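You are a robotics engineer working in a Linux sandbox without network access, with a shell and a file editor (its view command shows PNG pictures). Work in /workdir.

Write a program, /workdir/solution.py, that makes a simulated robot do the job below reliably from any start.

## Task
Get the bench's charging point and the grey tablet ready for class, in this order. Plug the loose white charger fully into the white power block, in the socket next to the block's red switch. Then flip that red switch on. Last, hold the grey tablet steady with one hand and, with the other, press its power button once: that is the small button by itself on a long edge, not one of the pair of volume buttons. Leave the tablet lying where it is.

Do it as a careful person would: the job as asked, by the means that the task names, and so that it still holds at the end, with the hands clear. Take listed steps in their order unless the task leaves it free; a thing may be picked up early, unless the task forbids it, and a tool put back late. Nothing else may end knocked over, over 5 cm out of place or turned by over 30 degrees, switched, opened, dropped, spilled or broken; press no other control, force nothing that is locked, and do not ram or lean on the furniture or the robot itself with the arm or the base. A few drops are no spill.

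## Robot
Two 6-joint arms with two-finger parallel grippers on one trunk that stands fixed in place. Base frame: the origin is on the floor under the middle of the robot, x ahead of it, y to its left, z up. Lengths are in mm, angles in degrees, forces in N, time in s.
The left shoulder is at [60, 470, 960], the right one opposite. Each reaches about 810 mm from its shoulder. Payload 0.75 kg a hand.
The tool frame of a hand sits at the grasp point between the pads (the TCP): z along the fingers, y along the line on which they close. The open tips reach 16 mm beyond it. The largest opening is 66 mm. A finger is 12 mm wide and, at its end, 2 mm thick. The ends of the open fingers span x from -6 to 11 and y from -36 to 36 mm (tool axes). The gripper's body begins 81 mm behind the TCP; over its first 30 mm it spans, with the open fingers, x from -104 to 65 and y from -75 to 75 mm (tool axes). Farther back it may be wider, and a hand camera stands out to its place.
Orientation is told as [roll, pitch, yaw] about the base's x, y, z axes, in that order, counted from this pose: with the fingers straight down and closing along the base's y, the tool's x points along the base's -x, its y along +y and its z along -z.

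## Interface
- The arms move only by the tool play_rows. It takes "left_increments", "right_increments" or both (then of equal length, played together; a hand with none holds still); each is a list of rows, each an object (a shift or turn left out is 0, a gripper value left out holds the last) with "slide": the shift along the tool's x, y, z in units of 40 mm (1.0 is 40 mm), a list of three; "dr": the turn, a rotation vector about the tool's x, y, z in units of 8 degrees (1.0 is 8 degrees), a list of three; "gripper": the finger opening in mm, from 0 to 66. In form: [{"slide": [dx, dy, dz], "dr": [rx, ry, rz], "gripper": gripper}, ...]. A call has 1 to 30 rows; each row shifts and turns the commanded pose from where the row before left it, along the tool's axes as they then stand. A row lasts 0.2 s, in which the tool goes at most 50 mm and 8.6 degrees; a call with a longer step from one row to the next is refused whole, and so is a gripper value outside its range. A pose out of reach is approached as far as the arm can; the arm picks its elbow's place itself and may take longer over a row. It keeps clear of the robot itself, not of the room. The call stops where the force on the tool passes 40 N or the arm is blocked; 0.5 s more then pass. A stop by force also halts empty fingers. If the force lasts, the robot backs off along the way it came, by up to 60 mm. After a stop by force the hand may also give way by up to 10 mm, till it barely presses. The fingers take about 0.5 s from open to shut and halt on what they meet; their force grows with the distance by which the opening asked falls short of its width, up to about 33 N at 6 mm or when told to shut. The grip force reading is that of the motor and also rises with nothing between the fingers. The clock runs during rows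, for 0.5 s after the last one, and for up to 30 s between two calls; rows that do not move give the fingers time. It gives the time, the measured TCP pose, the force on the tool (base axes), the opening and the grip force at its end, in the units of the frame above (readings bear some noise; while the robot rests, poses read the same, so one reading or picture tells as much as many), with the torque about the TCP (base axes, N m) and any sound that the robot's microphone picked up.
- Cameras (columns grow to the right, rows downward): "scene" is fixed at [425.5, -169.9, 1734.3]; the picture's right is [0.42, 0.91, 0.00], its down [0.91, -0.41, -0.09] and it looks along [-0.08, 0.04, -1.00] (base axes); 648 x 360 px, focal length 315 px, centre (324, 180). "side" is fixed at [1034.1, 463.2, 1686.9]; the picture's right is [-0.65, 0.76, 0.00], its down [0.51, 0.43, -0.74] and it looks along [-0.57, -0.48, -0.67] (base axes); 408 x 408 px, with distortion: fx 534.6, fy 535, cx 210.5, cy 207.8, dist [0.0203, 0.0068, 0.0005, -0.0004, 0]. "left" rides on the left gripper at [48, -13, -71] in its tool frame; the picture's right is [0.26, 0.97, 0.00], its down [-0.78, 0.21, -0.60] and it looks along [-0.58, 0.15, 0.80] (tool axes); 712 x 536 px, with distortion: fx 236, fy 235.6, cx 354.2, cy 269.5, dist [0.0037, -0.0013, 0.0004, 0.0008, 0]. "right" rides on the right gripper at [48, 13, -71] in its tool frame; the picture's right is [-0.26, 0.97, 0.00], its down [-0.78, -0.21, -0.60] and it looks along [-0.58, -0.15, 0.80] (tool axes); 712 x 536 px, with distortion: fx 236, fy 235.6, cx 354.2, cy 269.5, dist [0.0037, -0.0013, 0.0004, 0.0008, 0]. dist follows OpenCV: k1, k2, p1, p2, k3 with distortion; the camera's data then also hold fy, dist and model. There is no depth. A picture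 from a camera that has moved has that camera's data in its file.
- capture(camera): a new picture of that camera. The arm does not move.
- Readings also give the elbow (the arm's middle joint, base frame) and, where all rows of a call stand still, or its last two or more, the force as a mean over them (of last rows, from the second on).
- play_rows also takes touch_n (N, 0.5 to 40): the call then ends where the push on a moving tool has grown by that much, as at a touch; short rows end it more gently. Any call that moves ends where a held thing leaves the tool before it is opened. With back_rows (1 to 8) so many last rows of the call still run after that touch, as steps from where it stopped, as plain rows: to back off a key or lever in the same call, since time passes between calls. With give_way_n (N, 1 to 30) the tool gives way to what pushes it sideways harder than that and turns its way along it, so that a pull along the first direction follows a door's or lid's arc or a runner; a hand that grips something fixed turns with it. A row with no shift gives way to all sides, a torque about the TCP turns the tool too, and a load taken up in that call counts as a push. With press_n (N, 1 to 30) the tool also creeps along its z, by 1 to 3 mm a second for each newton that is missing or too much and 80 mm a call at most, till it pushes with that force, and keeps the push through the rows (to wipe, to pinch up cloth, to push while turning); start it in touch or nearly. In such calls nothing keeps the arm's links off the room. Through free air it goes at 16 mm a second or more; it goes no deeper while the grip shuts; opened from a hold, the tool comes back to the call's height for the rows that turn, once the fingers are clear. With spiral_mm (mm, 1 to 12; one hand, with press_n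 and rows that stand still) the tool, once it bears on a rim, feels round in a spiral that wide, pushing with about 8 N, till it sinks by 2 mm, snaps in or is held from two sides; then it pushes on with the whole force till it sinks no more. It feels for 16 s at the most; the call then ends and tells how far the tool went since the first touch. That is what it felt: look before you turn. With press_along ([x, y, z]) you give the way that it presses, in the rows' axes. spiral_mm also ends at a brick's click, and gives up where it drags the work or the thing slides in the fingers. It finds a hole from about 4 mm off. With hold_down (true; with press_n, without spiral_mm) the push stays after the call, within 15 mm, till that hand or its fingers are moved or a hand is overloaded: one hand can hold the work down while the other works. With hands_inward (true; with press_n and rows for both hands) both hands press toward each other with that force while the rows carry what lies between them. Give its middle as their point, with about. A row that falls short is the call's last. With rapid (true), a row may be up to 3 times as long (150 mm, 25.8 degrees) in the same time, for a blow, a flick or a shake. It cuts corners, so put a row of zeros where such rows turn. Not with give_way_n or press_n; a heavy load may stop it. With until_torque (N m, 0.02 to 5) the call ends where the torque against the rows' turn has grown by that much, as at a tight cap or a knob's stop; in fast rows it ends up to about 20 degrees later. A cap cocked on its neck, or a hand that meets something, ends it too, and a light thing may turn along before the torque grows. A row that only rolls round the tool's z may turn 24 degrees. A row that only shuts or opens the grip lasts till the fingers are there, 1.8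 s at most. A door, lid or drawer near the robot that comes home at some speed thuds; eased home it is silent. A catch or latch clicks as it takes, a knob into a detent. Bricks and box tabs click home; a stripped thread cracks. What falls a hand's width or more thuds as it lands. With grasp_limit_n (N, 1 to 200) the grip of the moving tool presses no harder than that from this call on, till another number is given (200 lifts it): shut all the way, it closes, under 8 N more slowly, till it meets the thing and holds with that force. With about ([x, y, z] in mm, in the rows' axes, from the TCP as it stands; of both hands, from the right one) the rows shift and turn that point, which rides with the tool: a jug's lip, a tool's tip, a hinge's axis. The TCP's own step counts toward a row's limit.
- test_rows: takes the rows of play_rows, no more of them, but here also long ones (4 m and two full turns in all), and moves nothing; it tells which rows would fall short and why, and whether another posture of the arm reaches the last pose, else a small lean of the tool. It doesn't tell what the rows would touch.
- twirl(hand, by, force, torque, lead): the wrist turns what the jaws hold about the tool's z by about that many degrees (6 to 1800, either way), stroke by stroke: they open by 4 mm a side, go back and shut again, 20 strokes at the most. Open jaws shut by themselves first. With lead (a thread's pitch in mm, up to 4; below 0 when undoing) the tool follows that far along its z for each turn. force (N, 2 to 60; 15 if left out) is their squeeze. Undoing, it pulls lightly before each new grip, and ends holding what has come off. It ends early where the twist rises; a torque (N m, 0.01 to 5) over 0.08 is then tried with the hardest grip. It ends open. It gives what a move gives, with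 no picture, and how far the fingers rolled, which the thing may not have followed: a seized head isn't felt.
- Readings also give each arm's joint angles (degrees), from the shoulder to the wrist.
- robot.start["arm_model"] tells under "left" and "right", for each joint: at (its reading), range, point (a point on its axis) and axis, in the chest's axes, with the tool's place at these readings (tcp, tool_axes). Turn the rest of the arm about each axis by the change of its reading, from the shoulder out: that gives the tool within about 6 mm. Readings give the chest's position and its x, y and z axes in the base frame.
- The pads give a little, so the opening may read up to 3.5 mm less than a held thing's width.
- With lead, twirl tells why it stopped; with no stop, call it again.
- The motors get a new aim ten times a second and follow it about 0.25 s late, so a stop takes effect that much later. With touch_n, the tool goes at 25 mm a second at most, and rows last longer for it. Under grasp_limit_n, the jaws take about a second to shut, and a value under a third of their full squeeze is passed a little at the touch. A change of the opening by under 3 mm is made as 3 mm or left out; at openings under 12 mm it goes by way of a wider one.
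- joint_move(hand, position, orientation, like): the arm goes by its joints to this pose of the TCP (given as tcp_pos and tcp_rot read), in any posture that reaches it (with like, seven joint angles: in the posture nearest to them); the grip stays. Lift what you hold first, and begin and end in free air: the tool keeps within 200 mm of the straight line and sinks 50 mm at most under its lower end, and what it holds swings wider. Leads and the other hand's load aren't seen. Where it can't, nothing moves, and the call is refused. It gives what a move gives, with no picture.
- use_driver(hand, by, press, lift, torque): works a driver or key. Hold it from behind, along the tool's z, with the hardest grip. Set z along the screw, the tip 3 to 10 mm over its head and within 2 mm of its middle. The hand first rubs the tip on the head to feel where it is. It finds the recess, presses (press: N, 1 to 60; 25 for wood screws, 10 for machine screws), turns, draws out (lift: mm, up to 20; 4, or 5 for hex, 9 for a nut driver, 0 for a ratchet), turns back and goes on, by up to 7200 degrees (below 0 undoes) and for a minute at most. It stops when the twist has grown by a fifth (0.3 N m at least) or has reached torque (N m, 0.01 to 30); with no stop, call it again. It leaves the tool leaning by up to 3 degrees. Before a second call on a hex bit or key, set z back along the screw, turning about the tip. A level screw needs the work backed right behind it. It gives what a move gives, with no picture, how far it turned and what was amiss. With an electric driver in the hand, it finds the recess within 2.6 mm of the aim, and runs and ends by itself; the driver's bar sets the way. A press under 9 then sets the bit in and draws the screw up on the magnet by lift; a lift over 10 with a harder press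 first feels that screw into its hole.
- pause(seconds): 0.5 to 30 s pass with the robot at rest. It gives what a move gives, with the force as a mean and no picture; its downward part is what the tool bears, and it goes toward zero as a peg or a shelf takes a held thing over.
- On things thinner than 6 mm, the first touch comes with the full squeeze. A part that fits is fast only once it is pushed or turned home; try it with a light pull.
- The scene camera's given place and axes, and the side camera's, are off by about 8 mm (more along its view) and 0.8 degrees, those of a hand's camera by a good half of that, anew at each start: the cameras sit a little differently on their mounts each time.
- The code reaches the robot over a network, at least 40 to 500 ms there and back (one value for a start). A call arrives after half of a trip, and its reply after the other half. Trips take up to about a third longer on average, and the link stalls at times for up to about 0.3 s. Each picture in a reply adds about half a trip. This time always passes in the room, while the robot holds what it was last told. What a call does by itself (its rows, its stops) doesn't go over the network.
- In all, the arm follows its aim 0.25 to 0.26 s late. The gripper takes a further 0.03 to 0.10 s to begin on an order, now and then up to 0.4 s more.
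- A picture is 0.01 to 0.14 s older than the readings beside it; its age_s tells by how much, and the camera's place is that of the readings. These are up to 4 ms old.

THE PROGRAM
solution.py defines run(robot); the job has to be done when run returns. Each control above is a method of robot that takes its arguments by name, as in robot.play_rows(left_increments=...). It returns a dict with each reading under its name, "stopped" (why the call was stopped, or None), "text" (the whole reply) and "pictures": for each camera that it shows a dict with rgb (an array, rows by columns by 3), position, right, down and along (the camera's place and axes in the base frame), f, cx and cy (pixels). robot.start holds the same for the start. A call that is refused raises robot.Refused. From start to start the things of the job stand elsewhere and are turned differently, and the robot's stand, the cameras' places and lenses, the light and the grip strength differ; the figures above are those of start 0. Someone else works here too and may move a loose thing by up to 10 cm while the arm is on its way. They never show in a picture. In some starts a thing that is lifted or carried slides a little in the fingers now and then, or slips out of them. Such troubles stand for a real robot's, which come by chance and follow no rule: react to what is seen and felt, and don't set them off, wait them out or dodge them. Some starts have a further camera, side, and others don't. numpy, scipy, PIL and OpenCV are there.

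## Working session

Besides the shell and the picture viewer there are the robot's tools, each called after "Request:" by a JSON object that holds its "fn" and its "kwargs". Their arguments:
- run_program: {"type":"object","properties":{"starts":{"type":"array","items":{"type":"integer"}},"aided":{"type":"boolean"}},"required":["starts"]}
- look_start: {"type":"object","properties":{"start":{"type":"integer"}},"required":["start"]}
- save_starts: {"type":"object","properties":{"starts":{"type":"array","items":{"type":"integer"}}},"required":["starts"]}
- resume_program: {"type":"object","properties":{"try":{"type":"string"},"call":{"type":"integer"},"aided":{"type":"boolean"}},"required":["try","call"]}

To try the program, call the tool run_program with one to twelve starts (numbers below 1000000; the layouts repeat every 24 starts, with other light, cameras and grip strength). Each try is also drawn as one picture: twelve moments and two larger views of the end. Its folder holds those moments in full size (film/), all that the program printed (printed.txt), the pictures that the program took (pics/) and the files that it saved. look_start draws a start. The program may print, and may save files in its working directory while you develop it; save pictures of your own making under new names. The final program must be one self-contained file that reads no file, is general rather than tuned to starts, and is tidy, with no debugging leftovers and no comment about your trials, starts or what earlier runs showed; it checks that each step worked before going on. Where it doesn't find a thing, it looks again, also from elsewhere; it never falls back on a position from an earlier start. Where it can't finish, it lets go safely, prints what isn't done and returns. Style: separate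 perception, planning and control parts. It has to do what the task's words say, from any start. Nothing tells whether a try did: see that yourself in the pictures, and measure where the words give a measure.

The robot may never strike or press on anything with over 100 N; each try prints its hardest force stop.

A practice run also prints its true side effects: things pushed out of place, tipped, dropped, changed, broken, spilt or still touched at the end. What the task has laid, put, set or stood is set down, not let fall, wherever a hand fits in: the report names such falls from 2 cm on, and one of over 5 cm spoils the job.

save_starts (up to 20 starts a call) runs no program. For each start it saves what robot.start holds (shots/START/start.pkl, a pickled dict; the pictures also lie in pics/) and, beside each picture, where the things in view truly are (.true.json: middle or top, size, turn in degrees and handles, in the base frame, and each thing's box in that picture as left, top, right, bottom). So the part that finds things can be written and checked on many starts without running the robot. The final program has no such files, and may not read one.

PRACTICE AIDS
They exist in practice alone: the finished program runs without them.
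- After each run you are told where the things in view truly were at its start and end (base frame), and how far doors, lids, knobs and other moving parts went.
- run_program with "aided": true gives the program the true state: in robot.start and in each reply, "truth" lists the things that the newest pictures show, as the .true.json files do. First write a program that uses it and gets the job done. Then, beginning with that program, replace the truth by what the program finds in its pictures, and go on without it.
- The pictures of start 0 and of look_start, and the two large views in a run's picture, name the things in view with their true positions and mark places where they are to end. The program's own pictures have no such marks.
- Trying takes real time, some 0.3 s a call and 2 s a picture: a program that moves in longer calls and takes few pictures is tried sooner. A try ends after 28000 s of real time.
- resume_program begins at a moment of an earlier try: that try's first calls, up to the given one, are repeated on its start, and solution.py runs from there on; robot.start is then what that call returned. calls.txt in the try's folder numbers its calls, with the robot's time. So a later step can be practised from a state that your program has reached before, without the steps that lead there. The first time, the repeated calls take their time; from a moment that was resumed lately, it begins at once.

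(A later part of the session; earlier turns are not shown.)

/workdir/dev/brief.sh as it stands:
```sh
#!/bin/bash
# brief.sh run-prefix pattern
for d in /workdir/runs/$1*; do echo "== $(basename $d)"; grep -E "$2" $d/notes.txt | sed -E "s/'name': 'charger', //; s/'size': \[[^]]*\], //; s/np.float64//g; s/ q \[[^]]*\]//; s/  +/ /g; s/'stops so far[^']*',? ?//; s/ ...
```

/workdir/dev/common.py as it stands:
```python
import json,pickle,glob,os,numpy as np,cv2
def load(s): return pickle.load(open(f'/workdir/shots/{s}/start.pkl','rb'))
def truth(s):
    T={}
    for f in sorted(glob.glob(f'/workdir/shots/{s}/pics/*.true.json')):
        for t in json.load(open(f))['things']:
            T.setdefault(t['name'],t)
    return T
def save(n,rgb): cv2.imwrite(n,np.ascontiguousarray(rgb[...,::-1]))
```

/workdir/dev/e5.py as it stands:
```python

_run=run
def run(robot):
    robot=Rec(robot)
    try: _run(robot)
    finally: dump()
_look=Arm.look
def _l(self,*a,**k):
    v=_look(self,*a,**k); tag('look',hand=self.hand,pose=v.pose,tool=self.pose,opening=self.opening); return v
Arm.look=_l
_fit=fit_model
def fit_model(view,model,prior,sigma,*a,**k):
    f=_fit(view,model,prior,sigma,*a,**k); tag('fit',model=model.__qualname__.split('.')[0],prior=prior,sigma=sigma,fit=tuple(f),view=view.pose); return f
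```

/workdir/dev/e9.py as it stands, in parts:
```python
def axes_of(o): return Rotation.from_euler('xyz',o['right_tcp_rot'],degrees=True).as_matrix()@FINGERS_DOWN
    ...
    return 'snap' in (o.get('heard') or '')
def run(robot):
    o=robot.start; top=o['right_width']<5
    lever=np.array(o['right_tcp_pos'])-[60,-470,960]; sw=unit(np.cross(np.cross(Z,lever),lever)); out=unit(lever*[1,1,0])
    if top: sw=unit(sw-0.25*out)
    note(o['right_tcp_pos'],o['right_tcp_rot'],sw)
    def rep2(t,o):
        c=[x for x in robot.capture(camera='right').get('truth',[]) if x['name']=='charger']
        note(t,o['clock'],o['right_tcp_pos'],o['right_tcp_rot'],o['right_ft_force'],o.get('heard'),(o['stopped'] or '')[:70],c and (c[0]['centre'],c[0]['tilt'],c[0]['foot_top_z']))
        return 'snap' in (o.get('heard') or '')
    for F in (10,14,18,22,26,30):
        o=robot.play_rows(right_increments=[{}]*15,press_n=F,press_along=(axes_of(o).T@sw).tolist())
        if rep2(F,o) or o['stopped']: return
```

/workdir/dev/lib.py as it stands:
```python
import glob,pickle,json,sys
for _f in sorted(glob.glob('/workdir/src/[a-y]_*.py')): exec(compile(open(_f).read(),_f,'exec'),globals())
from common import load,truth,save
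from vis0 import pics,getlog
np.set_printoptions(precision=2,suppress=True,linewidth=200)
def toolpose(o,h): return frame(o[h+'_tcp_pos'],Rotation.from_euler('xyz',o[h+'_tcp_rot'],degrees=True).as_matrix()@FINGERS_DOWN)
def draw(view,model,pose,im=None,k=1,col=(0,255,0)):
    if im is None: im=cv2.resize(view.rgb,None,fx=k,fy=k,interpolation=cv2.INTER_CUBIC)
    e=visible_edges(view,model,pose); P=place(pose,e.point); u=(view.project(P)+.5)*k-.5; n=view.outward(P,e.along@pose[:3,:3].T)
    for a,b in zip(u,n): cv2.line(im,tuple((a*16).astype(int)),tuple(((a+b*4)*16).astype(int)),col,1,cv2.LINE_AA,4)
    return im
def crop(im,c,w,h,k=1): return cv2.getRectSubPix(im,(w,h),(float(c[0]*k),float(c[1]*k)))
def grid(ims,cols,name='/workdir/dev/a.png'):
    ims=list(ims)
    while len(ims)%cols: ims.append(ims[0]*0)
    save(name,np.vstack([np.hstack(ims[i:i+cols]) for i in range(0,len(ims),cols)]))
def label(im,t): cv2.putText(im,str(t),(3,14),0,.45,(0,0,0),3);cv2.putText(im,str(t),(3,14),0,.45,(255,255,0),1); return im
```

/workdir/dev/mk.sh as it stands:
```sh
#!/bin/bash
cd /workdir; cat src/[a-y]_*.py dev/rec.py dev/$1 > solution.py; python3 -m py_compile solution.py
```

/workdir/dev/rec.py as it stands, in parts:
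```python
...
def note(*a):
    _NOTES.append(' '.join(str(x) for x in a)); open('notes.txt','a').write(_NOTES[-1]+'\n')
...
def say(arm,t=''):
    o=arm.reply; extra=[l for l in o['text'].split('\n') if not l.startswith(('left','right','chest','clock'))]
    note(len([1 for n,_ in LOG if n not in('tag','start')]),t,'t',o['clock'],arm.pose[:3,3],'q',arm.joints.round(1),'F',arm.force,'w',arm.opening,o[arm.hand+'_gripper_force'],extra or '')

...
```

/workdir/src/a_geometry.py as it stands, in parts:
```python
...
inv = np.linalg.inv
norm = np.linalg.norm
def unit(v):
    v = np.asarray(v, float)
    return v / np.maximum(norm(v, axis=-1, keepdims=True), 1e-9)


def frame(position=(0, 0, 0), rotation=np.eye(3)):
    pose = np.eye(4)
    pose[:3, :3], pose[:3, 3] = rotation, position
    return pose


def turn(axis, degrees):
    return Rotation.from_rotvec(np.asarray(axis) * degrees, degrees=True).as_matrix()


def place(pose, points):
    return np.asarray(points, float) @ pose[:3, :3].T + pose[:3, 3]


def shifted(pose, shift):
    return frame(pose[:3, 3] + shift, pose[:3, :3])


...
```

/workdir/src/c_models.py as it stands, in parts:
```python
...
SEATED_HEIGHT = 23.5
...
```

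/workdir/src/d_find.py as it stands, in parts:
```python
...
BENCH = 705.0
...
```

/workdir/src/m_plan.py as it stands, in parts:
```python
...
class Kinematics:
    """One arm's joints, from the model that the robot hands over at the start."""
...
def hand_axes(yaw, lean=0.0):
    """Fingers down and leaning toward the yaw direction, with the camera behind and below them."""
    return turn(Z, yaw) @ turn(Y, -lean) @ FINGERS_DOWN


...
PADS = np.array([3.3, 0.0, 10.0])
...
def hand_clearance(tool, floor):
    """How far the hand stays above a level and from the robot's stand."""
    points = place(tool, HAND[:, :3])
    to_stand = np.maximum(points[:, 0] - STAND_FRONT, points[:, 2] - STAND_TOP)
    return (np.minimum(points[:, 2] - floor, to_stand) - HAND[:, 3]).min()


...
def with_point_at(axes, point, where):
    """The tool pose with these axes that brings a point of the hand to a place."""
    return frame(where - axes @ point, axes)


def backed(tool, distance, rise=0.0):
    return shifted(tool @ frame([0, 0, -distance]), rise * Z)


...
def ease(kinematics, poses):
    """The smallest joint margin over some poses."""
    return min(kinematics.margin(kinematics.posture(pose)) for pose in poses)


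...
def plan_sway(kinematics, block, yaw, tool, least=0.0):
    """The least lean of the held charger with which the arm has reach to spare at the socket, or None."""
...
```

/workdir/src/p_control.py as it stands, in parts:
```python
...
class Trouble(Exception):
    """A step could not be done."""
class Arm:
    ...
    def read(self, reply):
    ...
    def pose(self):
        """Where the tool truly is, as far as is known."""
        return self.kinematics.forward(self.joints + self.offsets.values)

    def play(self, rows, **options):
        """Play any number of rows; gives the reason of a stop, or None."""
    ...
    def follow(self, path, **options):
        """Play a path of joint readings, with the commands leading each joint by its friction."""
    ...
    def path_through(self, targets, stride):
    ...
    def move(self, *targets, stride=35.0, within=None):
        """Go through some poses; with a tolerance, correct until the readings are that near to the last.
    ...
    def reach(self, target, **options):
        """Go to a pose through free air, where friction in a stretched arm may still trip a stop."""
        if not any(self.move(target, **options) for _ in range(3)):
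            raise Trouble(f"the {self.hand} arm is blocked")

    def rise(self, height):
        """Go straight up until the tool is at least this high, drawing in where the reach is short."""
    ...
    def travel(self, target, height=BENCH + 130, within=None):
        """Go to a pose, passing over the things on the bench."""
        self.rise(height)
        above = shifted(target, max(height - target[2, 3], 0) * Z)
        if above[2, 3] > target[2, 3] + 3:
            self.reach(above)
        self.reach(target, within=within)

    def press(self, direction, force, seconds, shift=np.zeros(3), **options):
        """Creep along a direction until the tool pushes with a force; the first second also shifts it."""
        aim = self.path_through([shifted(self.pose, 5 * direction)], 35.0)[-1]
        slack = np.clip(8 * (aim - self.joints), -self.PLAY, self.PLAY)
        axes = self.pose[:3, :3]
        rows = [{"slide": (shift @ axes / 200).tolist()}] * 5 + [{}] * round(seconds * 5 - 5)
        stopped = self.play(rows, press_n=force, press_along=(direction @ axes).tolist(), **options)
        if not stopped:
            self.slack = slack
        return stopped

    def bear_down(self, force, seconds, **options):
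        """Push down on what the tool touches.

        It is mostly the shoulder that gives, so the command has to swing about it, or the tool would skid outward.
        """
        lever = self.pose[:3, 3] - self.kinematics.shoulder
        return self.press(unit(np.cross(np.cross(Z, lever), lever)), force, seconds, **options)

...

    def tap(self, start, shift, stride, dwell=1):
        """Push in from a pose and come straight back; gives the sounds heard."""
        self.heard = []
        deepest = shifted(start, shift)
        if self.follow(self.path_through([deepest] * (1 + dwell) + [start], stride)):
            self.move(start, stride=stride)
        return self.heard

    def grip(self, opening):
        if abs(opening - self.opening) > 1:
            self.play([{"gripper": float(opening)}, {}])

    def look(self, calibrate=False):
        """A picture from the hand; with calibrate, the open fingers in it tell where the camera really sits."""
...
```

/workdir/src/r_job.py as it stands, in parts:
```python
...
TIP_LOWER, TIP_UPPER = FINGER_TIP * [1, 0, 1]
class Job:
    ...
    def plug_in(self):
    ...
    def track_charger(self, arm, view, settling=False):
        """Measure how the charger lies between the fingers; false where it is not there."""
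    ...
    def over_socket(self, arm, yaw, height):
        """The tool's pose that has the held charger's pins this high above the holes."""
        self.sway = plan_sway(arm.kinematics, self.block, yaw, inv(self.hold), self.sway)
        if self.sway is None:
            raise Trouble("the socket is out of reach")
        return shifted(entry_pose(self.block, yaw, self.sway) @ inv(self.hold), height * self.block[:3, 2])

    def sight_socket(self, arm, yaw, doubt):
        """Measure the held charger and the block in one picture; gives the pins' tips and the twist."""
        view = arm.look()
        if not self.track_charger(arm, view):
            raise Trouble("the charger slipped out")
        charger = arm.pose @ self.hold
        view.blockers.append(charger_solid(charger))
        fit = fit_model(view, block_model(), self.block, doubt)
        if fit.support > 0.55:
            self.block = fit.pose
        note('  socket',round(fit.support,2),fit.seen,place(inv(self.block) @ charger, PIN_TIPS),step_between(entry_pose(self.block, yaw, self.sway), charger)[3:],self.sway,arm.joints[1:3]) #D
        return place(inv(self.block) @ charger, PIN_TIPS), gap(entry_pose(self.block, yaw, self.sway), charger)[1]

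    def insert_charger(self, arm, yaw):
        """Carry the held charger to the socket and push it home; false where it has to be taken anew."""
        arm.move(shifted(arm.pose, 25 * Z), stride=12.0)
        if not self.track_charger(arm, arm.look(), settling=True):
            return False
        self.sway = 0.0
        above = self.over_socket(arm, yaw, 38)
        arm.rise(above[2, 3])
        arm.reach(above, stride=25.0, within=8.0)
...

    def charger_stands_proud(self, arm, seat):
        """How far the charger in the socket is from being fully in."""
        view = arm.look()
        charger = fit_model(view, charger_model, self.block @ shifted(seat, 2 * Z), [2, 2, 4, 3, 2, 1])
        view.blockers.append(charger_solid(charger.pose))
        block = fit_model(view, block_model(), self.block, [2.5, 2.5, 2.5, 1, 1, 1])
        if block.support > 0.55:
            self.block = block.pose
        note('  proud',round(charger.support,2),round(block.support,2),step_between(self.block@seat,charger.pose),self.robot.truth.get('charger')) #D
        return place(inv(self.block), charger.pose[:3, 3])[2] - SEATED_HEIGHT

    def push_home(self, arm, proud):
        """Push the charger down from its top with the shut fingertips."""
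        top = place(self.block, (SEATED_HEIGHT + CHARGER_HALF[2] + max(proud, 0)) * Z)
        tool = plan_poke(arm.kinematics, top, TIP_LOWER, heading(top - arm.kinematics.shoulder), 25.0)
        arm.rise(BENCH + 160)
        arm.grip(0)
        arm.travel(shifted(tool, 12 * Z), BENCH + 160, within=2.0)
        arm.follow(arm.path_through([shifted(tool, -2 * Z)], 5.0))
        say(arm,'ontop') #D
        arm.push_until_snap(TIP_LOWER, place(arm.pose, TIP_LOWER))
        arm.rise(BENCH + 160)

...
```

View /workdir/dev/a.png

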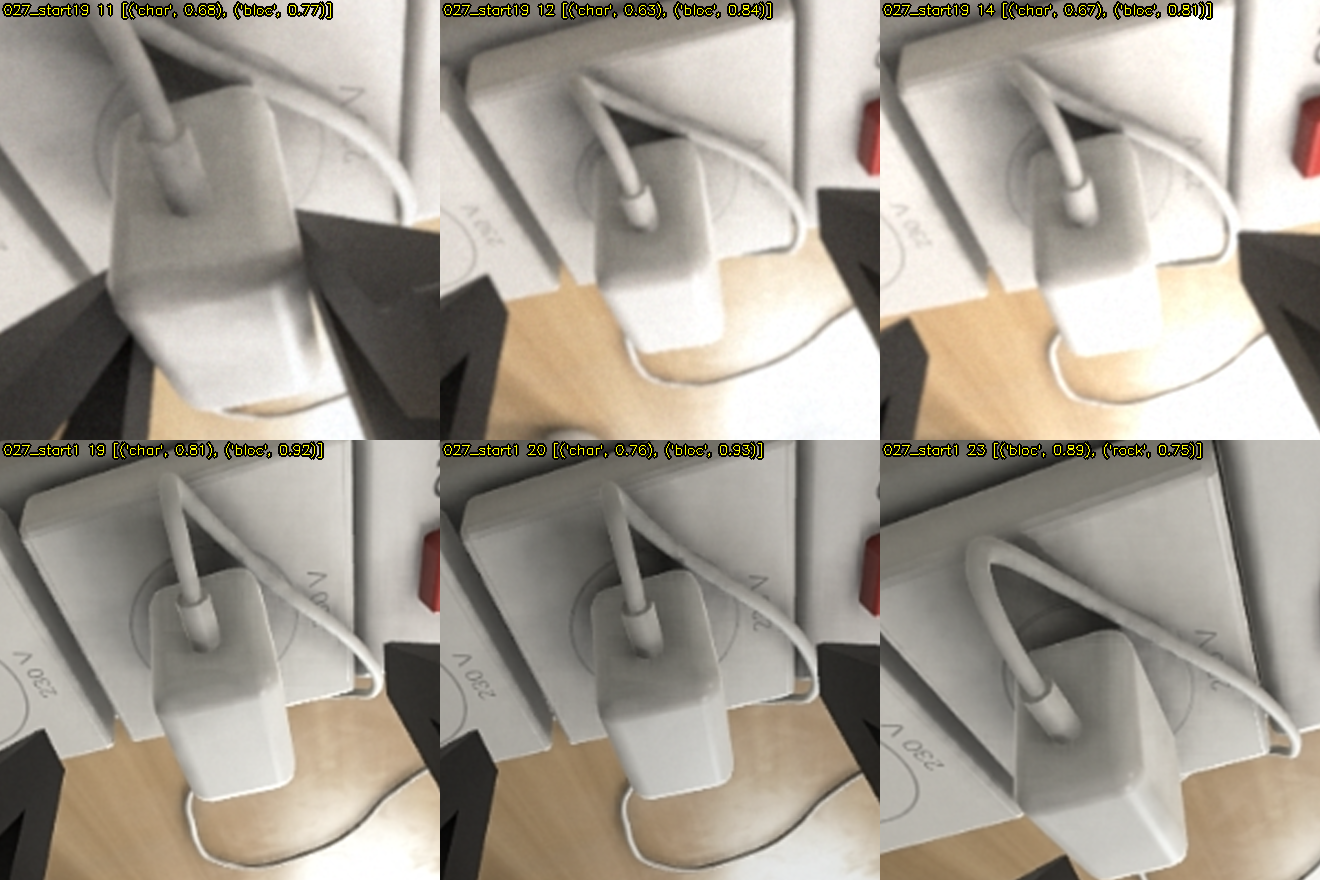

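```bash
cd /workdir/dev; python3 - <<'E'
s=open('e9.py').read()
s=s[:s.index('def run')]+'''def run(robot):
    o=robot.start
    lever=np.array(o['right_tcp_pos'])-[60,-470,960]; sw=unit(np.cross(np.cross(Z,lever),lever)); out=unit(lever*[1,1,0])
    sw=unit(sw-0.25*out)
    def rep2(t,o):
        c=[x for x in robot.capture(camera='right').get('truth',[]) if x['name']=='charger']
        note(t,o['clock'],o['right_tcp_pos'],o['right_tcp_rot'],o['right_ft_force'],o.get('heard'),(o['stopped'] or '')[:70],c and (c[0]['centre'],c[0]['tilt'],c[0]['foot_top_z']))
    def sl(v): return {'slide':(axes_of(o).T@np.array(v,float)/40).tolist()}
    o=robot.play_rows(right_increments=[sl([0,0,12]),{},sl([0,-12,0]),{},sl([0,0,-6]),sl([0,0,-6])]); rep2('moved',o)
    for F,v in ((20,[0,0,0]),(28,[0,0,0]),(28,[0,-1,0]),(28,[0,-1,0])):
        o=robot.play_rows(right_increments=[sl(v)]*5+[{}]*8,press_n=F,press_along=(axes_of(o).T@sw).tolist())
        rep2(F,o)
'''
open('e9.py','w').write(s)
E
./mk.sh e9.py; grep ontop ../runs/027_start19/notes.txt | cut -c1-30 | head -1; python3 show.py 027_start10 | sed -n 12,20p
```

```text
57 ontop t 86.0 [ 629.89 -241.
11 right 29.0 [('char', 0.78), ('char', 0.78), ('bloc', 0.89)]
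12 right 29.0 [('char', 0.65), ('char', 0.66), ('bloc', 0.91)]
13 right 66.0 [('char', 0.67), ('bloc', 0.92)]
14 right 66.0 [('char', 0.77), ('bloc', 0.84)]
15 right 0.0 [('rock', 1.0)]
16 right 0.0 [('rock', 1.0)]
17 right 66.0 [('bloc', 0.88), ('bloc', 0.88), ('rock', 0.47), ('rock', 0.74)]
18 right 66.0 [('tabl', 0.98)]
19 right 66.0 [('tabl', 0.83), ('fing', 1.0)]
```

Request:
{"fn": "resume_program", "kwargs": {"try": "027_start19", "call": 57, "aided": true}}

```text
start 19: the program ran to its end; ended at 99 s after 10 calls; force stops 4, the hardest at 40 N; side effects: charger is still touched; picture: runs/028_start19/film.png
truly, at the start (base frame, mm): charger middle [350.0, -57.0, 737.0], turned 53.0 degrees; desk socket middle [627.0, -235.0, 746.0], turned -90.0 degrees; power block switch middle [547.0, -230.0, 748.0], turned to -12.0 degrees (shut -12.0, open 12.0); tablet middle [340.0, 120.0, 710.0], turned 90.0 degrees; grey tablet power button middle [418.0, 52.0, 712.0], slid to -0.0 (shut 0.0, open 0.0); charging plug middle [465.0, 101.0, 708.0], turned 0.0 degrees; charging lead middle [490.0, -88.0, 711.0]; spray bottle trigger middle [780.0, 63.0, 930.0], turned to -0.0 degrees (shut 0.0, open 20.0)
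truly, at the end (base frame, mm): charger middle [628.0, -234.0, 772.0], turned 90.0 degrees; desk socket middle [627.0, -235.0, 746.0], turned -90.0 degrees; power block switch middle [547.0, -230.0, 748.0], turned to -12.0 degrees (shut -12.0, open 12.0); tablet middle [340.0, 120.0, 710.0], turned 90.0 degrees; charging lead middle [570.0, -89.0, 720.0]; spray bottle trigger middle [780.0, 63.0, 930.0], turned to -0.0 degrees (shut 0.0, open 20.0); spray bottle middle [780.0, 100.0, 840.0], turned 90.0 degrees; tablet middle [510.0, 615.0, 710.0], turned 176.0 degrees; charging plug middle [465.0, 101.0, 708.0], turned 0.0 degrees
truly, parts that move: power block switch turns from -12 (shut) to 12 (open) degrees: -12 at the start, -12 to -12 on the way, -12 at the end; grey tablet power button slides from 0 (shut) to 0 (open) mm: -0 at the start, -0 to -0 on the way, -0 at the end; spray bottle trigger turns from 0 (shut) to 20 (open) degrees: -0 at the start, -0 to -0 on the way, -0 at the end
```

```bash
cd /workdir; cat runs/028*/notes.txt
```

```text
moved 87.8 [629.2, -240.9, 824.9] [2.8, -26.3, 19.6] [10.0, 7.3, 8.4] None  ([628.0, -234.0, 772.0], 4, [739.0, 805.0])
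20 91.1 [629.2, -244.8, 824.0] [2.9, -30.9, 19.3] [17.7, 8.7, 23.7] snap  ([628.0, -234.0, 772.0], 3, [739.0, 804.0])
28 93.3 [627.7, -243.9, 825.2] [2.7, -33.5, 19.5] [-12.0, -3.4, 0.8] None stopped in row 8 (right hand): the force on the tool passed its limit  ([628.0, -234.0, 772.0], 3, [739.0, 804.0])
28 96.6 [629.7, -251.0, 823.4] [3.0, -41.1, 19.0] [18.2, 6.0, 30.0] None  ([629.0, -234.0, 771.0], 3, [739.0, 804.0])
28 98.4 [628.6, -251.1, 824.9] [2.9, -43.0, 19.1] [-8.3, -2.2, 1.4] None stopped in row 6 (right hand): the force on the tool passed its limit  ([628.0, -234.0, 772.0], 3, [739.0, 804.0])
```

```bash
cd /workdir/dev; cat > t26.py <<'E'
from lib import *
st=load(10); k=Kinematics(st,'right')
for s in range(24):
    T=truth(s); c=T['charger']; sw=np.array(T['power block switch']['centre'])
    ch=frame([*c['centre'][:2],746],turn(Z,c['yaw'])); b=frame([sw[0]+80+3,sw[1]-5,756]); row=[]
    for lean in (0,10,20,30,40):
        tool=with_point_at(hand_axes(180,lean),PADS,-4*Z); pick=ch@tool
        cl=min(hand_clearance(p,BENCH) for p in (pick,backed(pick,65,15))); m=ease(k,[pick,backed(pick,65,15),backed(pick,0,70)]); m0=ease(k,[pick,backed(pick,0,40)])
        row.append(f"{lean}:c{min(cl,99):.0f} m{m:.0f}/{m0:.0f} s{plan_sway(k,b,-90,tool)}")
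    if not(-110<c['yaw']<0): print(s,c['centre'][:2],c['yaw'],b[:2,3],' | '.join(row))
E
python3 t26.py
```

```text
1 [296.0, -56.0] -150.0 [ 630. -285.] 0:c14 m27/27 s2.0 | 10:c1 m30/30 s0.0 | 20:c-10 m18/18 s0.0 | 30:c-25 m13/13 s0.0 | 40:c-41 m17/17 s0.0
2 [282.0, -137.0] 130.0 [ 630. -285.] 0:c-6 m31/31 s2.0 | 10:c-16 m36/36 s0.0 | 20:c-24 m33/33 s0.0 | 30:c-30 m29/29 s0.0 | 40:c-46 m25/25 s0.0
3 [350.0, -7.0] 3.0 [ 580. -235.] 0:c29 m16/16 s0.0 | 10:c28 m11/11 s0.0 | 20:c27 m-2/3 s0.0 | 30:c26 m-1/-1 s0.0 | 40:c25 m-1/-1 s0.0
4 [325.0, -144.0] 146.0 [ 580. -285.] 0:c29 m34/34 s0.0 | 10:c24 m34/34 s0.0 | 20:c10 m34/34 s0.0 | 30:c-2 m31/31 s0.0 | 40:c-12 m28/28 s0.0
6 [237.0, -100.0] 145.0 [ 580. -235.] 0:c-16 m33/33 s0.0 | 10:c-27 m36/36 s0.0 | 20:c-37 m33/33 s0.0 | 30:c-51 m30/30 s0.0 | 40:c-69 m25/25 s0.0
9 [239.0, -68.0] -127.0 [ 580. -235.] 0:c-8 m33/33 s0.0 | 10:c-20 m23/23 s0.0 | 20:c-35 m8/8 s0.0 | 30:c-51 m0/0 s0.0 | 40:c-69 m5/8 s0.0
10 [367.0, 49.0] 112.0 [ 630. -185.] 0:c29 m-2/-2 sNone | 10:c28 m-1/-1 s8.0 | 20:c27 m-1/-1 s5.0 | 30:c26 m-1/-1 s3.0 | 40:c25 m-1/-1 s2.0
12 [320.0, 6.0] 78.0 [ 630. -185.] 0:c29 m12/12 sNone | 10:c28 m9/9 s8.0 | 20:c27 m-1/-1 s5.0 | 30:c26 m-1/-1 s3.0 | 40:c25 m-1/-1 s2.0
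13 [331.0, -30.0] 69.0 [ 580. -235.] 0:c29 m6/6 s0.0 | 10:c28 m4/4 s0.0 | 20:c27 m-1/4 s0.0 | 30:c26 m-1/-1 s0.0 | 40:c25 m-1/-1 s0.0
14 [408.0, 11.0] 70.0 [ 630. -235.] 0:c29 m3/3 s6.0 | 10:c28 m-1/-1 s3.0 | 20:c27 m-1/-1 s1.0 | 30:c26 m-1/-1 s0.0 | 40:c25 m-1/-1 s0.0
16 [404.0, -158.0] 116.0 [ 630. -285.] 0:c29 m30/30 s2.0 | 10:c28 m28/28 s0.0 | 20:c27 m25/25 s0.0 | 30:c26 m21/21 s0.0 | 40:c25 m16/16 s0.0
19 [350.0, -57.0] 53.0 [ 630. -235.] 0:c29 m-3/-3 s6.0 | 10:c28 m-3/-3 s3.0 | 20:c27 m-3/-3 s1.0 | 30:c26 m-1/-1 s0.0 | 40:c25 m-1/-1 s0.0
23 [305.0, -56.0] 108.0 [ 630. -185.] 0:c24 m28/28 sNone | 10:c17 m23/23 s8.0 | 20:c12 m18/18 s5.0 | 30:c7 m11/11 s3.0 | 40:c-3 m-1/2 s2.0
```

```bash
cd /workdir; python3 - <<'E'
def sub(f,a,b):
    s=open(f).read(); assert s.count(a)==1,(f,a,s.count(a)); open(f,'w').write(s.replace(a,b))
P='src/p_control.py'; M='src/m_plan.py'; J='src/r_job.py'
s=open(P).read()
a=s.index('    def press(self'); b=s.index('    def tap(self')
s=s[:a]+'''    def bear_down(self, force, seconds, shift=np.zeros(3), wrist=0.65, **options):
        """Creep down until the tool pushes with a force; the first second also shifts it.

        The shoulder and the wrist give, so the command has to swing about both, or the tool would skid.
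        """
        axes, lever = self.pose[:3, :3], self.pose[:3, 3] - self.kinematics.shoulder
        direction = unit(unit(np.cross(np.cross(Z, lever), lever)) + wrist * (axes[2, 2] * axes[:, 2] - Z))
        aim = self.path_through([shifted(self.pose, 5 * direction)], 35.0)[-1]
        slack = np.clip(8 * (aim - self.joints), -self.PLAY, self.PLAY)
        rows = [{"slide": (shift @ axes / 200).tolist()}] * 5 + [{}] * round(seconds * 5 - 5)
        stopped = self.play(rows, press_n=force, press_along=(direction @ axes).tolist(), **options)
        if not stopped:
            self.slack = slack
        return stopped

    def ease_off(self):
        self.bear_down(1.0, 2.4)

    def push_until_snap(self, rocks):
        """Push down, rocking the tool by these shifts until a snap is heard, then a little longer."""
        for shift in [np.zeros(3), *rocks]:
            where=self.pose[:3,3] #D
            stopped = self.bear_down(22.0, 3.0, shift)
            say(self,'push %s moved %s'%(shift,self.pose[:3,3]-where)) #D
            if stopped:
                return
            if "snap" in self.heard:
                break
        if not self.bear_down(22.0, 1.4):
            self.ease_off()

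'''+s[b:]
open(P,'w').write(s)

s=open(J).read()
a=s.index('    def insert_charger'); b=s.index('    def charger_stands_proud')
s=s[:a]+'''    def carry_charger(self, arm, yaw):
        """Bring the held charger over the socket; false where it is lost on the way."""
        arm.move(shifted(arm.pose, 25 * Z), stride=12.0)
        if not self.track_charger(arm, arm.look(), settling=True):
            return False
        self.sway = 0.0
        above = self.over_socket(arm, yaw, 38)
        arm.rise(above[2, 3])
        # A lead that has to double back is drawn out to the side first, or it would end up under the charger.
        leaves = self.block[:3, :3] @ turn(Z, yaw) @ -X
        if leaves @ (self.charger[:3, 3] - self.block[:3, 3]) < 0:
            arm.reach(shifted(above, 45 * leaves - 20 * self.block[:3, 0]), stride=25.0)
        arm.reach(above, stride=25.0, within=8.0)
        say(arm,'over') #D
        self.sight_socket(arm, yaw, [8, 8, 8, 2, 2, 3])
        return True

    def enter_holes(self, arm, yaw):
        """Steer the pins into the holes by sight and feel; false where they stand on the plate."""
        arm.move(self.over_socket(arm, yaw, 14), stride=8.0, within=3.0)
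        allowance = np.zeros(3)
        for attempt in range(5):
            for _ in range(5):
                tips, twist = self.sight_socket(arm, yaw)
                if norm(tips[:2] - allowance[:2]) < 1.0 and 1.5 < tips[2] < 7 and twist < 1.8:
                    break
                arm.move(shifted(self.over_socket(arm, yaw, 4), self.block[:3, :3] @ allowance), stride=8.0, within=1.2)
            arm.follow(arm.path_through([shifted(self.over_socket(arm, yaw, -5), self.block[:3, :3] @ allowance)], 3.0))
            say(arm,'down') #D
            tips, _ = self.sight_socket(arm, yaw)
            note(self.robot.truth.get('charger')) #D
            # Pins that stand on the plate are at its height, which settles their distance from the camera.
            ray = tips - place(inv(self.block) @ arm.pose, arm.mount[:3, 3])
            miss = tips - ray * np.clip(tips[2], -2.5, 0) / ray[2]
            note('  miss',miss,allowance) #D
            if norm(miss[:2]) > 2.0 and tips[2] > -4.5 and attempt < 2:
                allowance[:2] = np.clip(allowance[:2] - 0.7 * miss[:2], -4, 4)
                arm.move(shifted(arm.pose, 6 * Z), stride=6.0)
                continue
            arm.bear_down(12.0, 2.0, wrist=0.3, spiral_mm=4.0)
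            say(arm,'press') #D
            tips, _ = self.sight_socket(arm, yaw)
            note(self.robot.truth.get('charger')) #D
            if "snap" in arm.heard or (tips[2] < -7 and norm(tips[:2]) < 8):
                return True
            arm.move(shifted(arm.pose, 8 * Z), stride=6.0)
        return False

    def insert_charger(self, arm, yaw):
        """Carry the held charger to the socket and push it home; false where it has to be taken anew."""
        if not self.carry_charger(arm, yaw):
            return False
        arm.heard = []
        if not self.enter_holes(arm, yaw):
            raise Trouble("the pins did not find the holes")
        if self.sway == 0:
            arm.push_until_snap([])
        arm.grip(arm.OPEN)
        arm.move(backed(arm.pose, 45, 10), stride=12.0)
        seat = frame(SEATED_HEIGHT * Z, turn(Z, yaw))
        for pushes in range(3):
            proud = self.charger_stands_proud(arm, seat)
            if "snap" in arm.heard:
                return True
            viewpoint = arm.pose
            self.push_home(arm, proud)
            arm.grip(arm.OPEN)
            arm.travel(viewpoint, BENCH + 160)
        raise Trouble("the charger did not go fully in")

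'''+s[b:]
s=s.replace("def sight_socket(self, arm, yaw, doubt):","def sight_socket(self, arm, yaw, doubt=(2.5, 2.5, 2.5, 1, 1, 1)):")
s=s.replace("        arm.push_until_snap(TIP_LOWER, place(arm.pose, TIP_LOWER))\n","        arm.push_until_snap(np.array([[-4, 0, 0], [8, 0, 0], [-4, -6, 0], [0, 12, 0]]) @ self.block[:3, :3].T)\n")
open(J,'w').write(s)
E
cd dev; cp e5.py e10.py; python3 - <<'E'
s=open('e10.py').read()
s=s.replace("    try: _run(robot)\n","    try:\n        job=Job(robot); job.plug_in(); job.right.rise(BENCH+160)\n    except Trouble as t: note('TROUBLE',t)\n")
open('e10.py','w').write(s)
E
./mk.sh e10.py
```

```text
(no output)
```

Request:
{"fn": "run_program", "kwargs": {"starts": [1,12,19,13,14], "aided": true}}

```text
start 1: the program ran to its end; ended at 266 s after 130 calls; force stops 2, the hardest at 40 N; side effects: none; picture: runs/029_start1/film.png
truly, at the start (base frame, mm): charger middle [296.0, -56.0, 736.0], turned -150.0 degrees; desk socket middle [627.0, -285.0, 746.0], turned -90.0 degrees; power block switch middle [547.0, -280.0, 748.0], turned to -12.0 degrees (shut -12.0, open 12.0); tablet middle [340.0, 70.0, 710.0], turned 90.0 degrees; grey tablet power button middle [418.0, 2.0, 712.0], slid to -0.0 (shut 0.0, open 0.0); charging plug middle [465.0, 51.0, 708.0], turned 0.0 degrees; charging lead middle [501.0, -76.0, 711.0]; spray bottle trigger middle [780.0, 13.0, 930.0], turned to -0.0 degrees (shut 0.0, open 20.0)
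truly, at the end (base frame, mm): charger middle [627.0, -285.0, 774.0], turned 90.0 degrees; desk socket middle [627.0, -285.0, 746.0], turned -90.0 degrees; power block switch middle [547.0, -280.0, 748.0], turned to -12.0 degrees (shut -12.0, open 12.0); tablet middle [340.0, 70.0, 710.0], turned 90.0 degrees; charging lead middle [565.0, -142.0, 721.0]; tablet middle [510.0, 565.0, 710.0], turned 176.0 degrees; spray bottle trigger middle [780.0, 13.0, 930.0], turned to -0.0 degrees (shut 0.0, open 20.0); spray bottle middle [780.0, 50.0, 840.0], turned 90.0 degrees; charging plug middle [465.0, 51.0, 708.0], turned 0.0 degrees
truly, parts that move: power block switch turns from -12 (shut) to 12 (open) degrees: -12 at the start, -12 to -12 on the way, -12 at the end; grey tablet power button slides from 0 (shut) to 0 (open) mm: -0 at the start, -0 to -0 on the way, -0 at the end; spray bottle trigger turns from 0 (shut) to 20 (open) degrees: -0 at the start, -0 to -0 on the way, -0 at the end; grey tablet volume up button slides from 0 (shut) to 0 (open) mm: -0 at the start, -0 to -0 on the way, -0 at the end; grey tablet volume down button slides from 0 (shut) to 0 (open) mm: -0 at the start, -0 to -0 on the way, -0 at the end

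start 12: the program ran to its end; ended at 103 s after 68 calls; force stops 1, the hardest at 40 N; side effects: none; picture: runs/029_start12/film.png
truly, at the start (base frame, mm): charger middle [320.0, 6.0, 736.0], turned 78.0 degrees; desk socket middle [627.0, -185.0, 746.0], turned -90.0 degrees; power block switch middle [547.0, -180.0, 748.0], turned to -12.0 degrees (shut -12.0, open 12.0); tablet middle [340.0, 170.0, 710.0], turned 90.0 degrees; charging plug middle [465.0, 151.0, 708.0], turned 0.0 degrees; charging lead middle [484.0, -35.0, 710.0]
truly, at the end (base frame, mm): charger middle [627.0, -185.0, 771.0], turned 90.0 degrees; desk socket middle [627.0, -185.0, 746.0], turned -90.0 degrees; power block switch middle [547.0, -180.0, 748.0], turned to -12.0 degrees (shut -12.0, open 12.0); tablet middle [340.0, 170.0, 710.0], turned 90.0 degrees; charging lead middle [586.0, -28.0, 721.0]; spray bottle trigger middle [780.0, 113.0, 930.0], turned to -0.0 degrees (shut 0.0, open 20.0); charging plug middle [465.0, 151.0, 708.0], turned 0.0 degrees; spray bottle middle [780.0, 150.0, 840.0], turned 90.0 degrees; tablet middle [510.0, 665.0, 710.0], turned 176.0 degrees
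truly, parts that move: power block switch turns from -12 (shut) to 12 (open) degrees: -12 at the start, -12 to -12 on the way, -12 at the end; spray bottle trigger turns from 0 (shut) to 20 (open) degrees: -0 at the start, -0 to -0 on the way, -0 at the end; grey tablet volume down button slides from 0 (shut) to 0 (open) mm: -0 at the start, -0 to -0 on the way, -0 at the end; grey tablet volume up button slides from 0 (shut) to 0 (open) mm: -0 at the start, -0 to -0 on the way, -0 at the end; grey tablet power button slides from 0 (shut) to 0 (open) mm: -0 at the start, -0 to -0 on the way, -0 at the end

start 19: the program ran to its end; ended at 94 s after 73 calls; force stops 1, the hardest at 40 N; side effects: none; picture: runs/029_start19/film.png
truly, at the start (base frame, mm): charger middle [350.0, -57.0, 737.0], turned 53.0 degrees; desk socket middle [627.0, -235.0, 746.0], turned -90.0 degrees; power block switch middle [547.0, -230.0, 748.0], turned to -12.0 degrees (shut -12.0, open 12.0); tablet middle [340.0, 120.0, 710.0], turned 90.0 degrees; grey tablet power button middle [418.0, 52.0, 712.0], slid to -0.0 (shut 0.0, open 0.0); charging plug middle [465.0, 101.0, 708.0], turned 0.0 degrees; charging lead middle [490.0, -88.0, 711.0]; spray bottle trigger middle [780.0, 63.0, 930.0], turned to -0.0 degrees (shut 0.0, open 20.0)
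truly, at the end (base frame, mm): charger middle [627.0, -235.0, 771.0], turned 90.0 degrees; desk socket middle [627.0, -235.0, 746.0], turned -90.0 degrees; power block switch middle [547.0, -230.0, 748.0], turned to -12.0 degrees (shut -12.0, open 12.0); tablet middle [340.0, 120.0, 710.0], turned 90.0 degrees; charging lead middle [589.0, -79.0, 721.0]; spray bottle trigger middle [780.0, 63.0, 930.0], turned to -0.0 degrees (shut 0.0, open 20.0); tablet middle [510.0, 615.0, 710.0], turned 176.0 degrees; spray bottle middle [780.0, 100.0, 840.0], turned 90.0 degrees; charging plug middle [465.0, 101.0, 708.0], turned 0.0 degrees
truly, parts that move: power block switch turns from -12 (shut) to 12 (open) degrees: -12 at the start, -12 to -12 on the way, -12 at the end; grey tablet power button slides from 0 (shut) to 0 (open) mm: -0 at the start, -0 to -0 on the way, -0 at the end; spray bottle trigger turns from 0 (shut) to 20 (open) degrees: -0 at the start, -0 to -0 on the way, -0 at the end; grey tablet volume down button slides from 0 (shut) to 0 (open) mm: -0 at the start, -0 to -0 on the way, -0 at the end; grey tablet volume up button slides from 0 (shut) to 0 (open) mm: -0 at the start, -0 to -0 on the way, -0 at the end

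start 13: the program ran to its end; ended at 85 s after 50 calls; force stops 0; side effects: none; picture: runs/029_start13/film.png
truly, at the start (base frame, mm): charger middle [331.0, -30.0, 736.0], turned 69.0 degrees; desk socket middle [577.0, -235.0, 746.0], turned -90.0 degrees; power block switch middle [497.0, -230.0, 748.0], turned to -12.0 degrees (shut -12.0, open 12.0); tablet middle [290.0, 120.0, 710.0], turned 90.0 degrees; grey tablet power button middle [368.0, 52.0, 712.0], slid to -0.0 (shut 0.0, open 0.0); charging plug middle [415.0, 101.0, 708.0], turned 0.0 degrees; charging lead middle [465.0, -73.0, 710.0]
truly, at the end (base frame, mm): charger middle [577.0, -234.0, 771.0], turned 90.0 degrees; desk socket middle [577.0, -235.0, 746.0], turned -90.0 degrees; power block switch middle [497.0, -230.0, 748.0], turned to -12.0 degrees (shut -12.0, open 12.0); tablet middle [290.0, 120.0, 710.0], turned 90.0 degrees; charging lead middle [543.0, -83.0, 721.0]; spray bottle trigger middle [730.0, 63.0, 930.0], turned to -0.0 degrees (shut 0.0, open 20.0); tablet middle [460.0, 615.0, 710.0], turned 176.0 degrees; spray bottle middle [730.0, 100.0, 840.0], turned 90.0 degrees; charging plug middle [415.0, 101.0, 708.0], turned 0.0 degrees; highlighter middle [671.0, 315.0, 713.0], turned 95.0 degrees; pen middle [680.0, 375.0, 710.0], turned -4.0 degrees; notebook middle [675.0, 500.0, 711.0], turned -93.0 degrees
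truly, parts that move: power block switch turns from -12 (shut) to 12 (open) degrees: -12 at the start, -12 to -12 on the way, -12 at the end; grey tablet power button slides from 0 (shut) to 0 (open) mm: -0 at the start, -0 to -0 on the way, -0 at the end; spray bottle trigger turns from 0 (shut) to 20 (open) degrees: -0 at the start, -0 to -0 on the way, -0 at the end; grey tablet volume down button slides from 0 (shut) to 0 (open) mm: -0 at the start, -0 to -0 on the way, -0 at the end; grey tablet volume up button slides from 0 (shut) to 0 (open) mm: -0 at the start, -0 to -0 on the way, -0 at the end

start 14: the program ran to its end; ended at 97 s after 68 calls; force stops 2, the hardest at 40 N; side effects: none; picture: runs/029_start14/film.png
truly, at the start (base frame, mm): charger middle [408.0, 11.0, 736.0], turned 70.0 degrees; desk socket middle [627.0, -235.0, 746.0], turned -90.0 degrees; power block switch middle [547.0, -230.0, 748.0], turned to -12.0 degrees (shut -12.0, open 12.0); tablet middle [340.0, 120.0, 710.0], turned 90.0 degrees; grey tablet volume down button middle [306.0, 52.0, 712.0], slid to -0.0 (shut 0.0, open 0.0); grey tablet volume up button middle [284.0, 52.0, 712.0], slid to -0.0 (shut 0.0, open 0.0); charging plug middle [465.0, 101.0, 708.0], turned 0.0 degrees; charging lead middle [538.0, -46.0, 711.0]; spray bottle trigger middle [780.0, 63.0, 930.0], turned to -0.0 degrees (shut 0.0, open 20.0)
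truly, at the end (base frame, mm): charger middle [627.0, -235.0, 771.0], turned 90.0 degrees; desk socket middle [627.0, -235.0, 746.0], turned -90.0 degrees; power block switch middle [547.0, -230.0, 748.0], turned to -12.0 degrees (shut -12.0, open 12.0); tablet middle [340.0, 120.0, 710.0], turned 90.0 degrees; charging lead middle [608.0, -85.0, 721.0]; spray bottle trigger middle [780.0, 63.0, 930.0], turned to -0.0 degrees (shut 0.0, open 20.0); tablet middle [510.0, 615.0, 710.0], turned 176.0 degrees; spray bottle middle [780.0, 100.0, 840.0], turned 90.0 degrees; charging plug middle [465.0, 101.0, 708.0], turned 0.0 degrees
truly, parts that move: power block switch turns from -12 (shut) to 12 (open) degrees: -12 at the start, -12 to -12 on the way, -12 at the end; grey tablet volume down button slides from 0 (shut) to 0 (open) mm: -0 at the start, -0 to -0 on the way, -0 at the end; grey tablet volume up button slides from 0 (shut) to 0 (open) mm: -0 at the start, -0 to -0 on the way, -0 at the end; spray bottle trigger turns from 0 (shut) to 20 (open) degrees: -0 at the start, -0 to -0 on the way, -0 at the end; grey tablet power button slides from 0 (shut) to 0 (open) mm: -0 at the start, -0 to -0 on the way, -0 at the end
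```

```bash
cd /workdir; dev/brief.sh 029 'press |push|proud|miss|TROUB|^\{' 170
```

```text
== 029_start1
{'centre': [628.0, -287.0, 788.0], 'yaw': 90.0, 'tilt': 1, 'foot_top_z': [756.0, 819.0]}
 miss [-0.57 -2.15 0. ] [0. 0. 0.]
{'centre': [630.0, -284.0, 788.0], 'yaw': 91.0, 'tilt': 1, 'foot_top_z': [756.0, 819.0]}
 miss [1.91 1.01 0. ] [0.4 1.5 0. ]
{'centre': [627.0, -286.0, 784.0], 'yaw': 91.0, 'tilt': 0, 'foot_top_z': [753.0, 816.0]}
 miss [-1.11 -1.01 -2.76] [-0.94 0.79 0. ]
71 press t 124.7 [ 625.11 -282.2 790.21] F [-22.8 -4.6 -3.4] w 29.2 27.7 ['the right tool went since the first touch: [-2.0, 0.0, -2.4]', 'the force on the tool passed it
{'centre': [625.0, -285.0, 774.0], 'yaw': 90.0, 'tilt': 4, 'foot_top_z': [742.0, 807.0]}
73 push [0. 0. 0.] moved [ 0.13 -0.68 -2.67] t 129.9 [ 625.25 -282.88 787.54] F [10.7 3.4 25. ] w 29.4 27.9 []
 proud 0.82 0.95 [ 0.73 0.77 2.74 -0.85 0.31 -0.84] {'centre': [627.0, -285.0, 775.0], 'yaw': 90.0, 'tilt': 1, 'foot_top_z': [743.0, 807.0]}
84 push [0. 0. 0.] moved [ 2.21 0.7 -1.05] t 154.4 [ 632.68 -284.08 823.65] F [ 8.4 3.8 27.8] w 0.0 20.2 []
85 push [-4. -0.07 0.06] moved [-2.6 -0.35 -1.28] t 158.3 [ 630.09 -284.43 822.37] F [20.7 8. 29.5] w 0.0 20.5 []
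86 push [ 8. 0.14 -0.11] moved [ 1.3 -0.2 0.1] t 162.2 [ 631.39 -284.63 822.47] F [-10.7 -2.1 35.3] w 0.0 20.2 []
87 push [-3.89 -6.07 0.06] moved [-0.19 -0.21 -0.09] t 166.1 [ 631.2 -284.84 822.37] F [10.6 7. 33.8] w 0.0 20.1 []
88 push [-0.21 12. -0. ] moved [-0.11 0.21 0.09] t 170.0 [ 631.09 -284.63 822.47] F [-6.9 -4.2 34.3] w 0.0 19.9 []
 proud 0.82 0.96 [ 1.92 -0.31 2.65 0.52 0.45 -0.66] {'centre': [628.0, -284.0, 774.0], 'yaw': 90.0, 'tilt': 3, 'foot_top_z': [741.0, 807.0]}
102 push [0. 0. 0.] moved [ 1.41 -0.89 -1.56] t 199.5 [ 630.48 -284.57 823.05] F [11. 2.8 27.9] w 0.0 22.0 []
103 push [-4. -0.07 0.06] moved [-2.4 -1.64 -0.28] t 203.4 [ 628.09 -286.21 822.76] F [18. 4.2 30.6] w 0.0 21.8 []
104 push [ 8. 0.15 -0.12] moved [ 1.5 -0.5 0. ] t 207.3 [ 629.59 -286.71 822.76] F [-13.3 -3.4 35.4] w 0.0 21.7 []
105 push [-3.89 -6.07 0.06] moved [-0.2 -0.11 -0.09] t 211.2 [ 629.4 -286.83 822.67] F [10.5 5.4 32.9] w 0.0 22.3 []
106 push [-0.22 12. -0. ] moved [-0.41 1.51 -0.01] t 215.1 [ 628.99 -285.31 822.66] F [-5.1 -3.6 33.9] w 0.0 21.5 []
 proud 0.81 0.96 [ 1.95 0.65 3.32 -0.75 0.81 -0.87] {'centre': [627.0, -284.0, 775.0], 'yaw': 90.0, 'tilt': 3, 'foot_top_z': [742.0, 808.0]}
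123 push [0. 0. 0.] moved [ 2.71 -2.21 -3.25] t 247.7 [ 633.68 -285.59 822.45] F [16. 4.4 27.8] w 0.0 22.0 []
124 push [-4. -0.07 0.06] moved [-2.6 -0.54 0.42] t 251.6 [ 631.09 -286.13 822.87] F [22.4 7.2 30.3] w 0.0 22.2 []
125 push [ 8. 0.15 -0.11] moved [ 1.5 -0.41 -0.4 ] t 255.5 [ 632.59 -286.54 822.47] F [-10.4 -2.6 35.6] w 0.0 21.9 []
126 push [-3.89 -6.07 0.05] moved [ 1.71 -0.71 1.41] t 257.4 [ 634.3 -287.25 823.88] F [-5. -1.2 0.7] w 0.0 0.5 ['the force on the tool passed its limit at 40 N ']
TROUBLE the charger did not go fully in
== 029_start12
{'centre': [628.0, -187.0, 790.0], 'yaw': 90.0, 'tilt': 3, 'foot_top_z': [757.0, 822.0]}
 miss [ 2.89 -0.05 0.5 ] [0. 0. 0.]
{'centre': [625.0, -187.0, 788.0], 'yaw': 90.0, 'tilt': 3, 'foot_top_z': [755.0, 820.0]}
 miss [-0.25 -0.77 0. ] [-2.03 0.03 0. ]
46 press t 70.1 [ 618.86 -178.11 789. ] F [-23.7 -8.3 -0.8] w 29.1 26.8 ['the right tool went since the first touch: [-0.1, 0.9, -2.4]', 'the force on the tool passed its
{'centre': [625.0, -185.0, 775.0], 'yaw': 90.0, 'tilt': 5, 'foot_top_z': [742.0, 808.0]}
 proud 0.78 0.92 [ 0.45 0.35 4.02 -0.39 -1.02 -0.37] {'centre': [627.0, -185.0, 775.0], 'yaw': 90.0, 'tilt': 2, 'foot_top_z': [743.0, 807.0]}
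59 push [0. 0. 0.] moved [ 0.27 -2.17 -5.29] t 88.4 [ 624.72 -181.82 821.21] F [13.9 6.9 26.7] w 0.0 20.3 ['heard: snap', ]
 proud 0.79 0.93 [ 0.58 0.3 -1. -0.44 -0.97 -0.98] {'centre': [627.0, -185.0, 771.0], 'yaw': 90.0, 'tilt': 0, 'foot_top_z': [739.0, 802.0]}
== 029_start13
{'centre': [578.0, -237.0, 785.0], 'yaw': 90.0, 'tilt': 3, 'foot_top_z': [753.0, 818.0]}
 miss [ 1.28 -0.67 -2.21] [0. 0. 0.]
42 press t 69.9 [ 575.83 -226.56 800.86] F [19.8 7.2 3.4] w 29.0 26.3 ['the right tool went since the first touch: [-0.7, 1.0, -9.0]', 'heard: snap', 'it sank and bears a
{'centre': [577.0, -235.0, 771.0], 'yaw': 90.0, 'tilt': 2, 'foot_top_z': [739.0, 803.0]}
44 push [0. 0. 0.] moved [-0.53 0.62 -1.92] t 74.5 [ 575.3 -225.94 798.93] F [ 7. 3.9 26.1] w 29.2 25.7 
 proud 0.81 0.93 [ 1.49 0.74 -1.9 0.43 0.24 -0.15] {'centre': [577.0, -234.0, 771.0], 'yaw': 90.0, 'tilt': 0, 'foot_top_z': [739.0, 802.0]}
== 029_start14
{'centre': [627.0, -235.0, 784.0], 'yaw': 90.0, 'tilt': 1, 'foot_top_z': [752.0, 815.0]}
 miss [ 0.26 -0.16 -3.23] [0. 0. 0.]
48 press t 67.8 [ 639.86 -246.74 801.55] F [29.5 4.7 2.5] w 29.0 25.8 ['the right tool went since the first touch: [1.3, 0.8, -1.3]', 'the force on the tool passed its li
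{'centre': [627.0, -234.0, 775.0], 'yaw': 90.0, 'tilt': 2, 'foot_top_z': [743.0, 807.0]}
 proud 0.78 0.97 [ 1.66 0.15 3.16 0.22 0.92 -0.87] {'centre': [627.0, -234.0, 775.0], 'yaw': 90.0, 'tilt': 1, 'foot_top_z': [743.0, 807.0]}
61 push [0. 0. 0.] moved [-1.43 0.82 -3.91] t 86.0 [ 640.16 -245.48 823.77] F [17.6 4.3 27.5] w 0.0 20.1 []
62 push [-4. 0.06 0.05] moved [-1.48 -3.51 -0.93] t 88.9 [ 638.68 -248.99 822.84] F [ 8.5 3.4 -0.1] w 0.0 0.0 ['heard: snap', 'the force on the tool passed its limit at 4
 proud 0.83 0.97 [ 1.49 0.7 -1.44 -0.55 1.37 -1.02] {'centre': [627.0, -235.0, 771.0], 'yaw': 90.0, 'tilt': 0, 'foot_top_z': [739.0, 802.0]}
== 029_start19
{'centre': [627.0, -238.0, 788.0], 'yaw': 90.0, 'tilt': 1, 'foot_top_z': [756.0, 819.0]}
 miss [-0.75 -1.87 0. ] [0. 0. 0.]
{'centre': [633.0, -235.0, 793.0], 'yaw': 90.0, 'tilt': 2, 'foot_top_z': [761.0, 825.0]}
 miss [6.29 2.34 3.37] [0.52 1.31 0. ]
{'centre': [625.0, -238.0, 788.0], 'yaw': 90.0, 'tilt': 1, 'foot_top_z': [756.0, 820.0]}
 miss [-2.9 -1.25 0. ] [-3.88 -0.33 0. ]
65 press t 79.2 [ 625.58 -244.51 804. ] F [-24.7 -5.1 -2.2] w 29.1 28.6 ['the right tool went since the first touch: [0.7, 2.2, -12.5]', 'it sank and bears again, or is h
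{'centre': [626.0, -235.0, 775.0], 'yaw': 90.0, 'tilt': 2, 'foot_top_z': [743.0, 807.0]}
67 push [0. 0. 0.] moved [ 0.59 -0.1 -5.92] t 84.1 [ 626.17 -244.61 798.08] F [12.7 3.4 23.2] w 29.4 29.1 ['heard: snap', ]
 proud 0.77 0.86 [ 0.83 1.02 -0.46 -0.98 0.5 -1.44] {'centre': [627.0, -235.0, 771.0], 'yaw': 90.0, 'tilt': 0, 'foot_top_z': [739.0, 802.0]}
```

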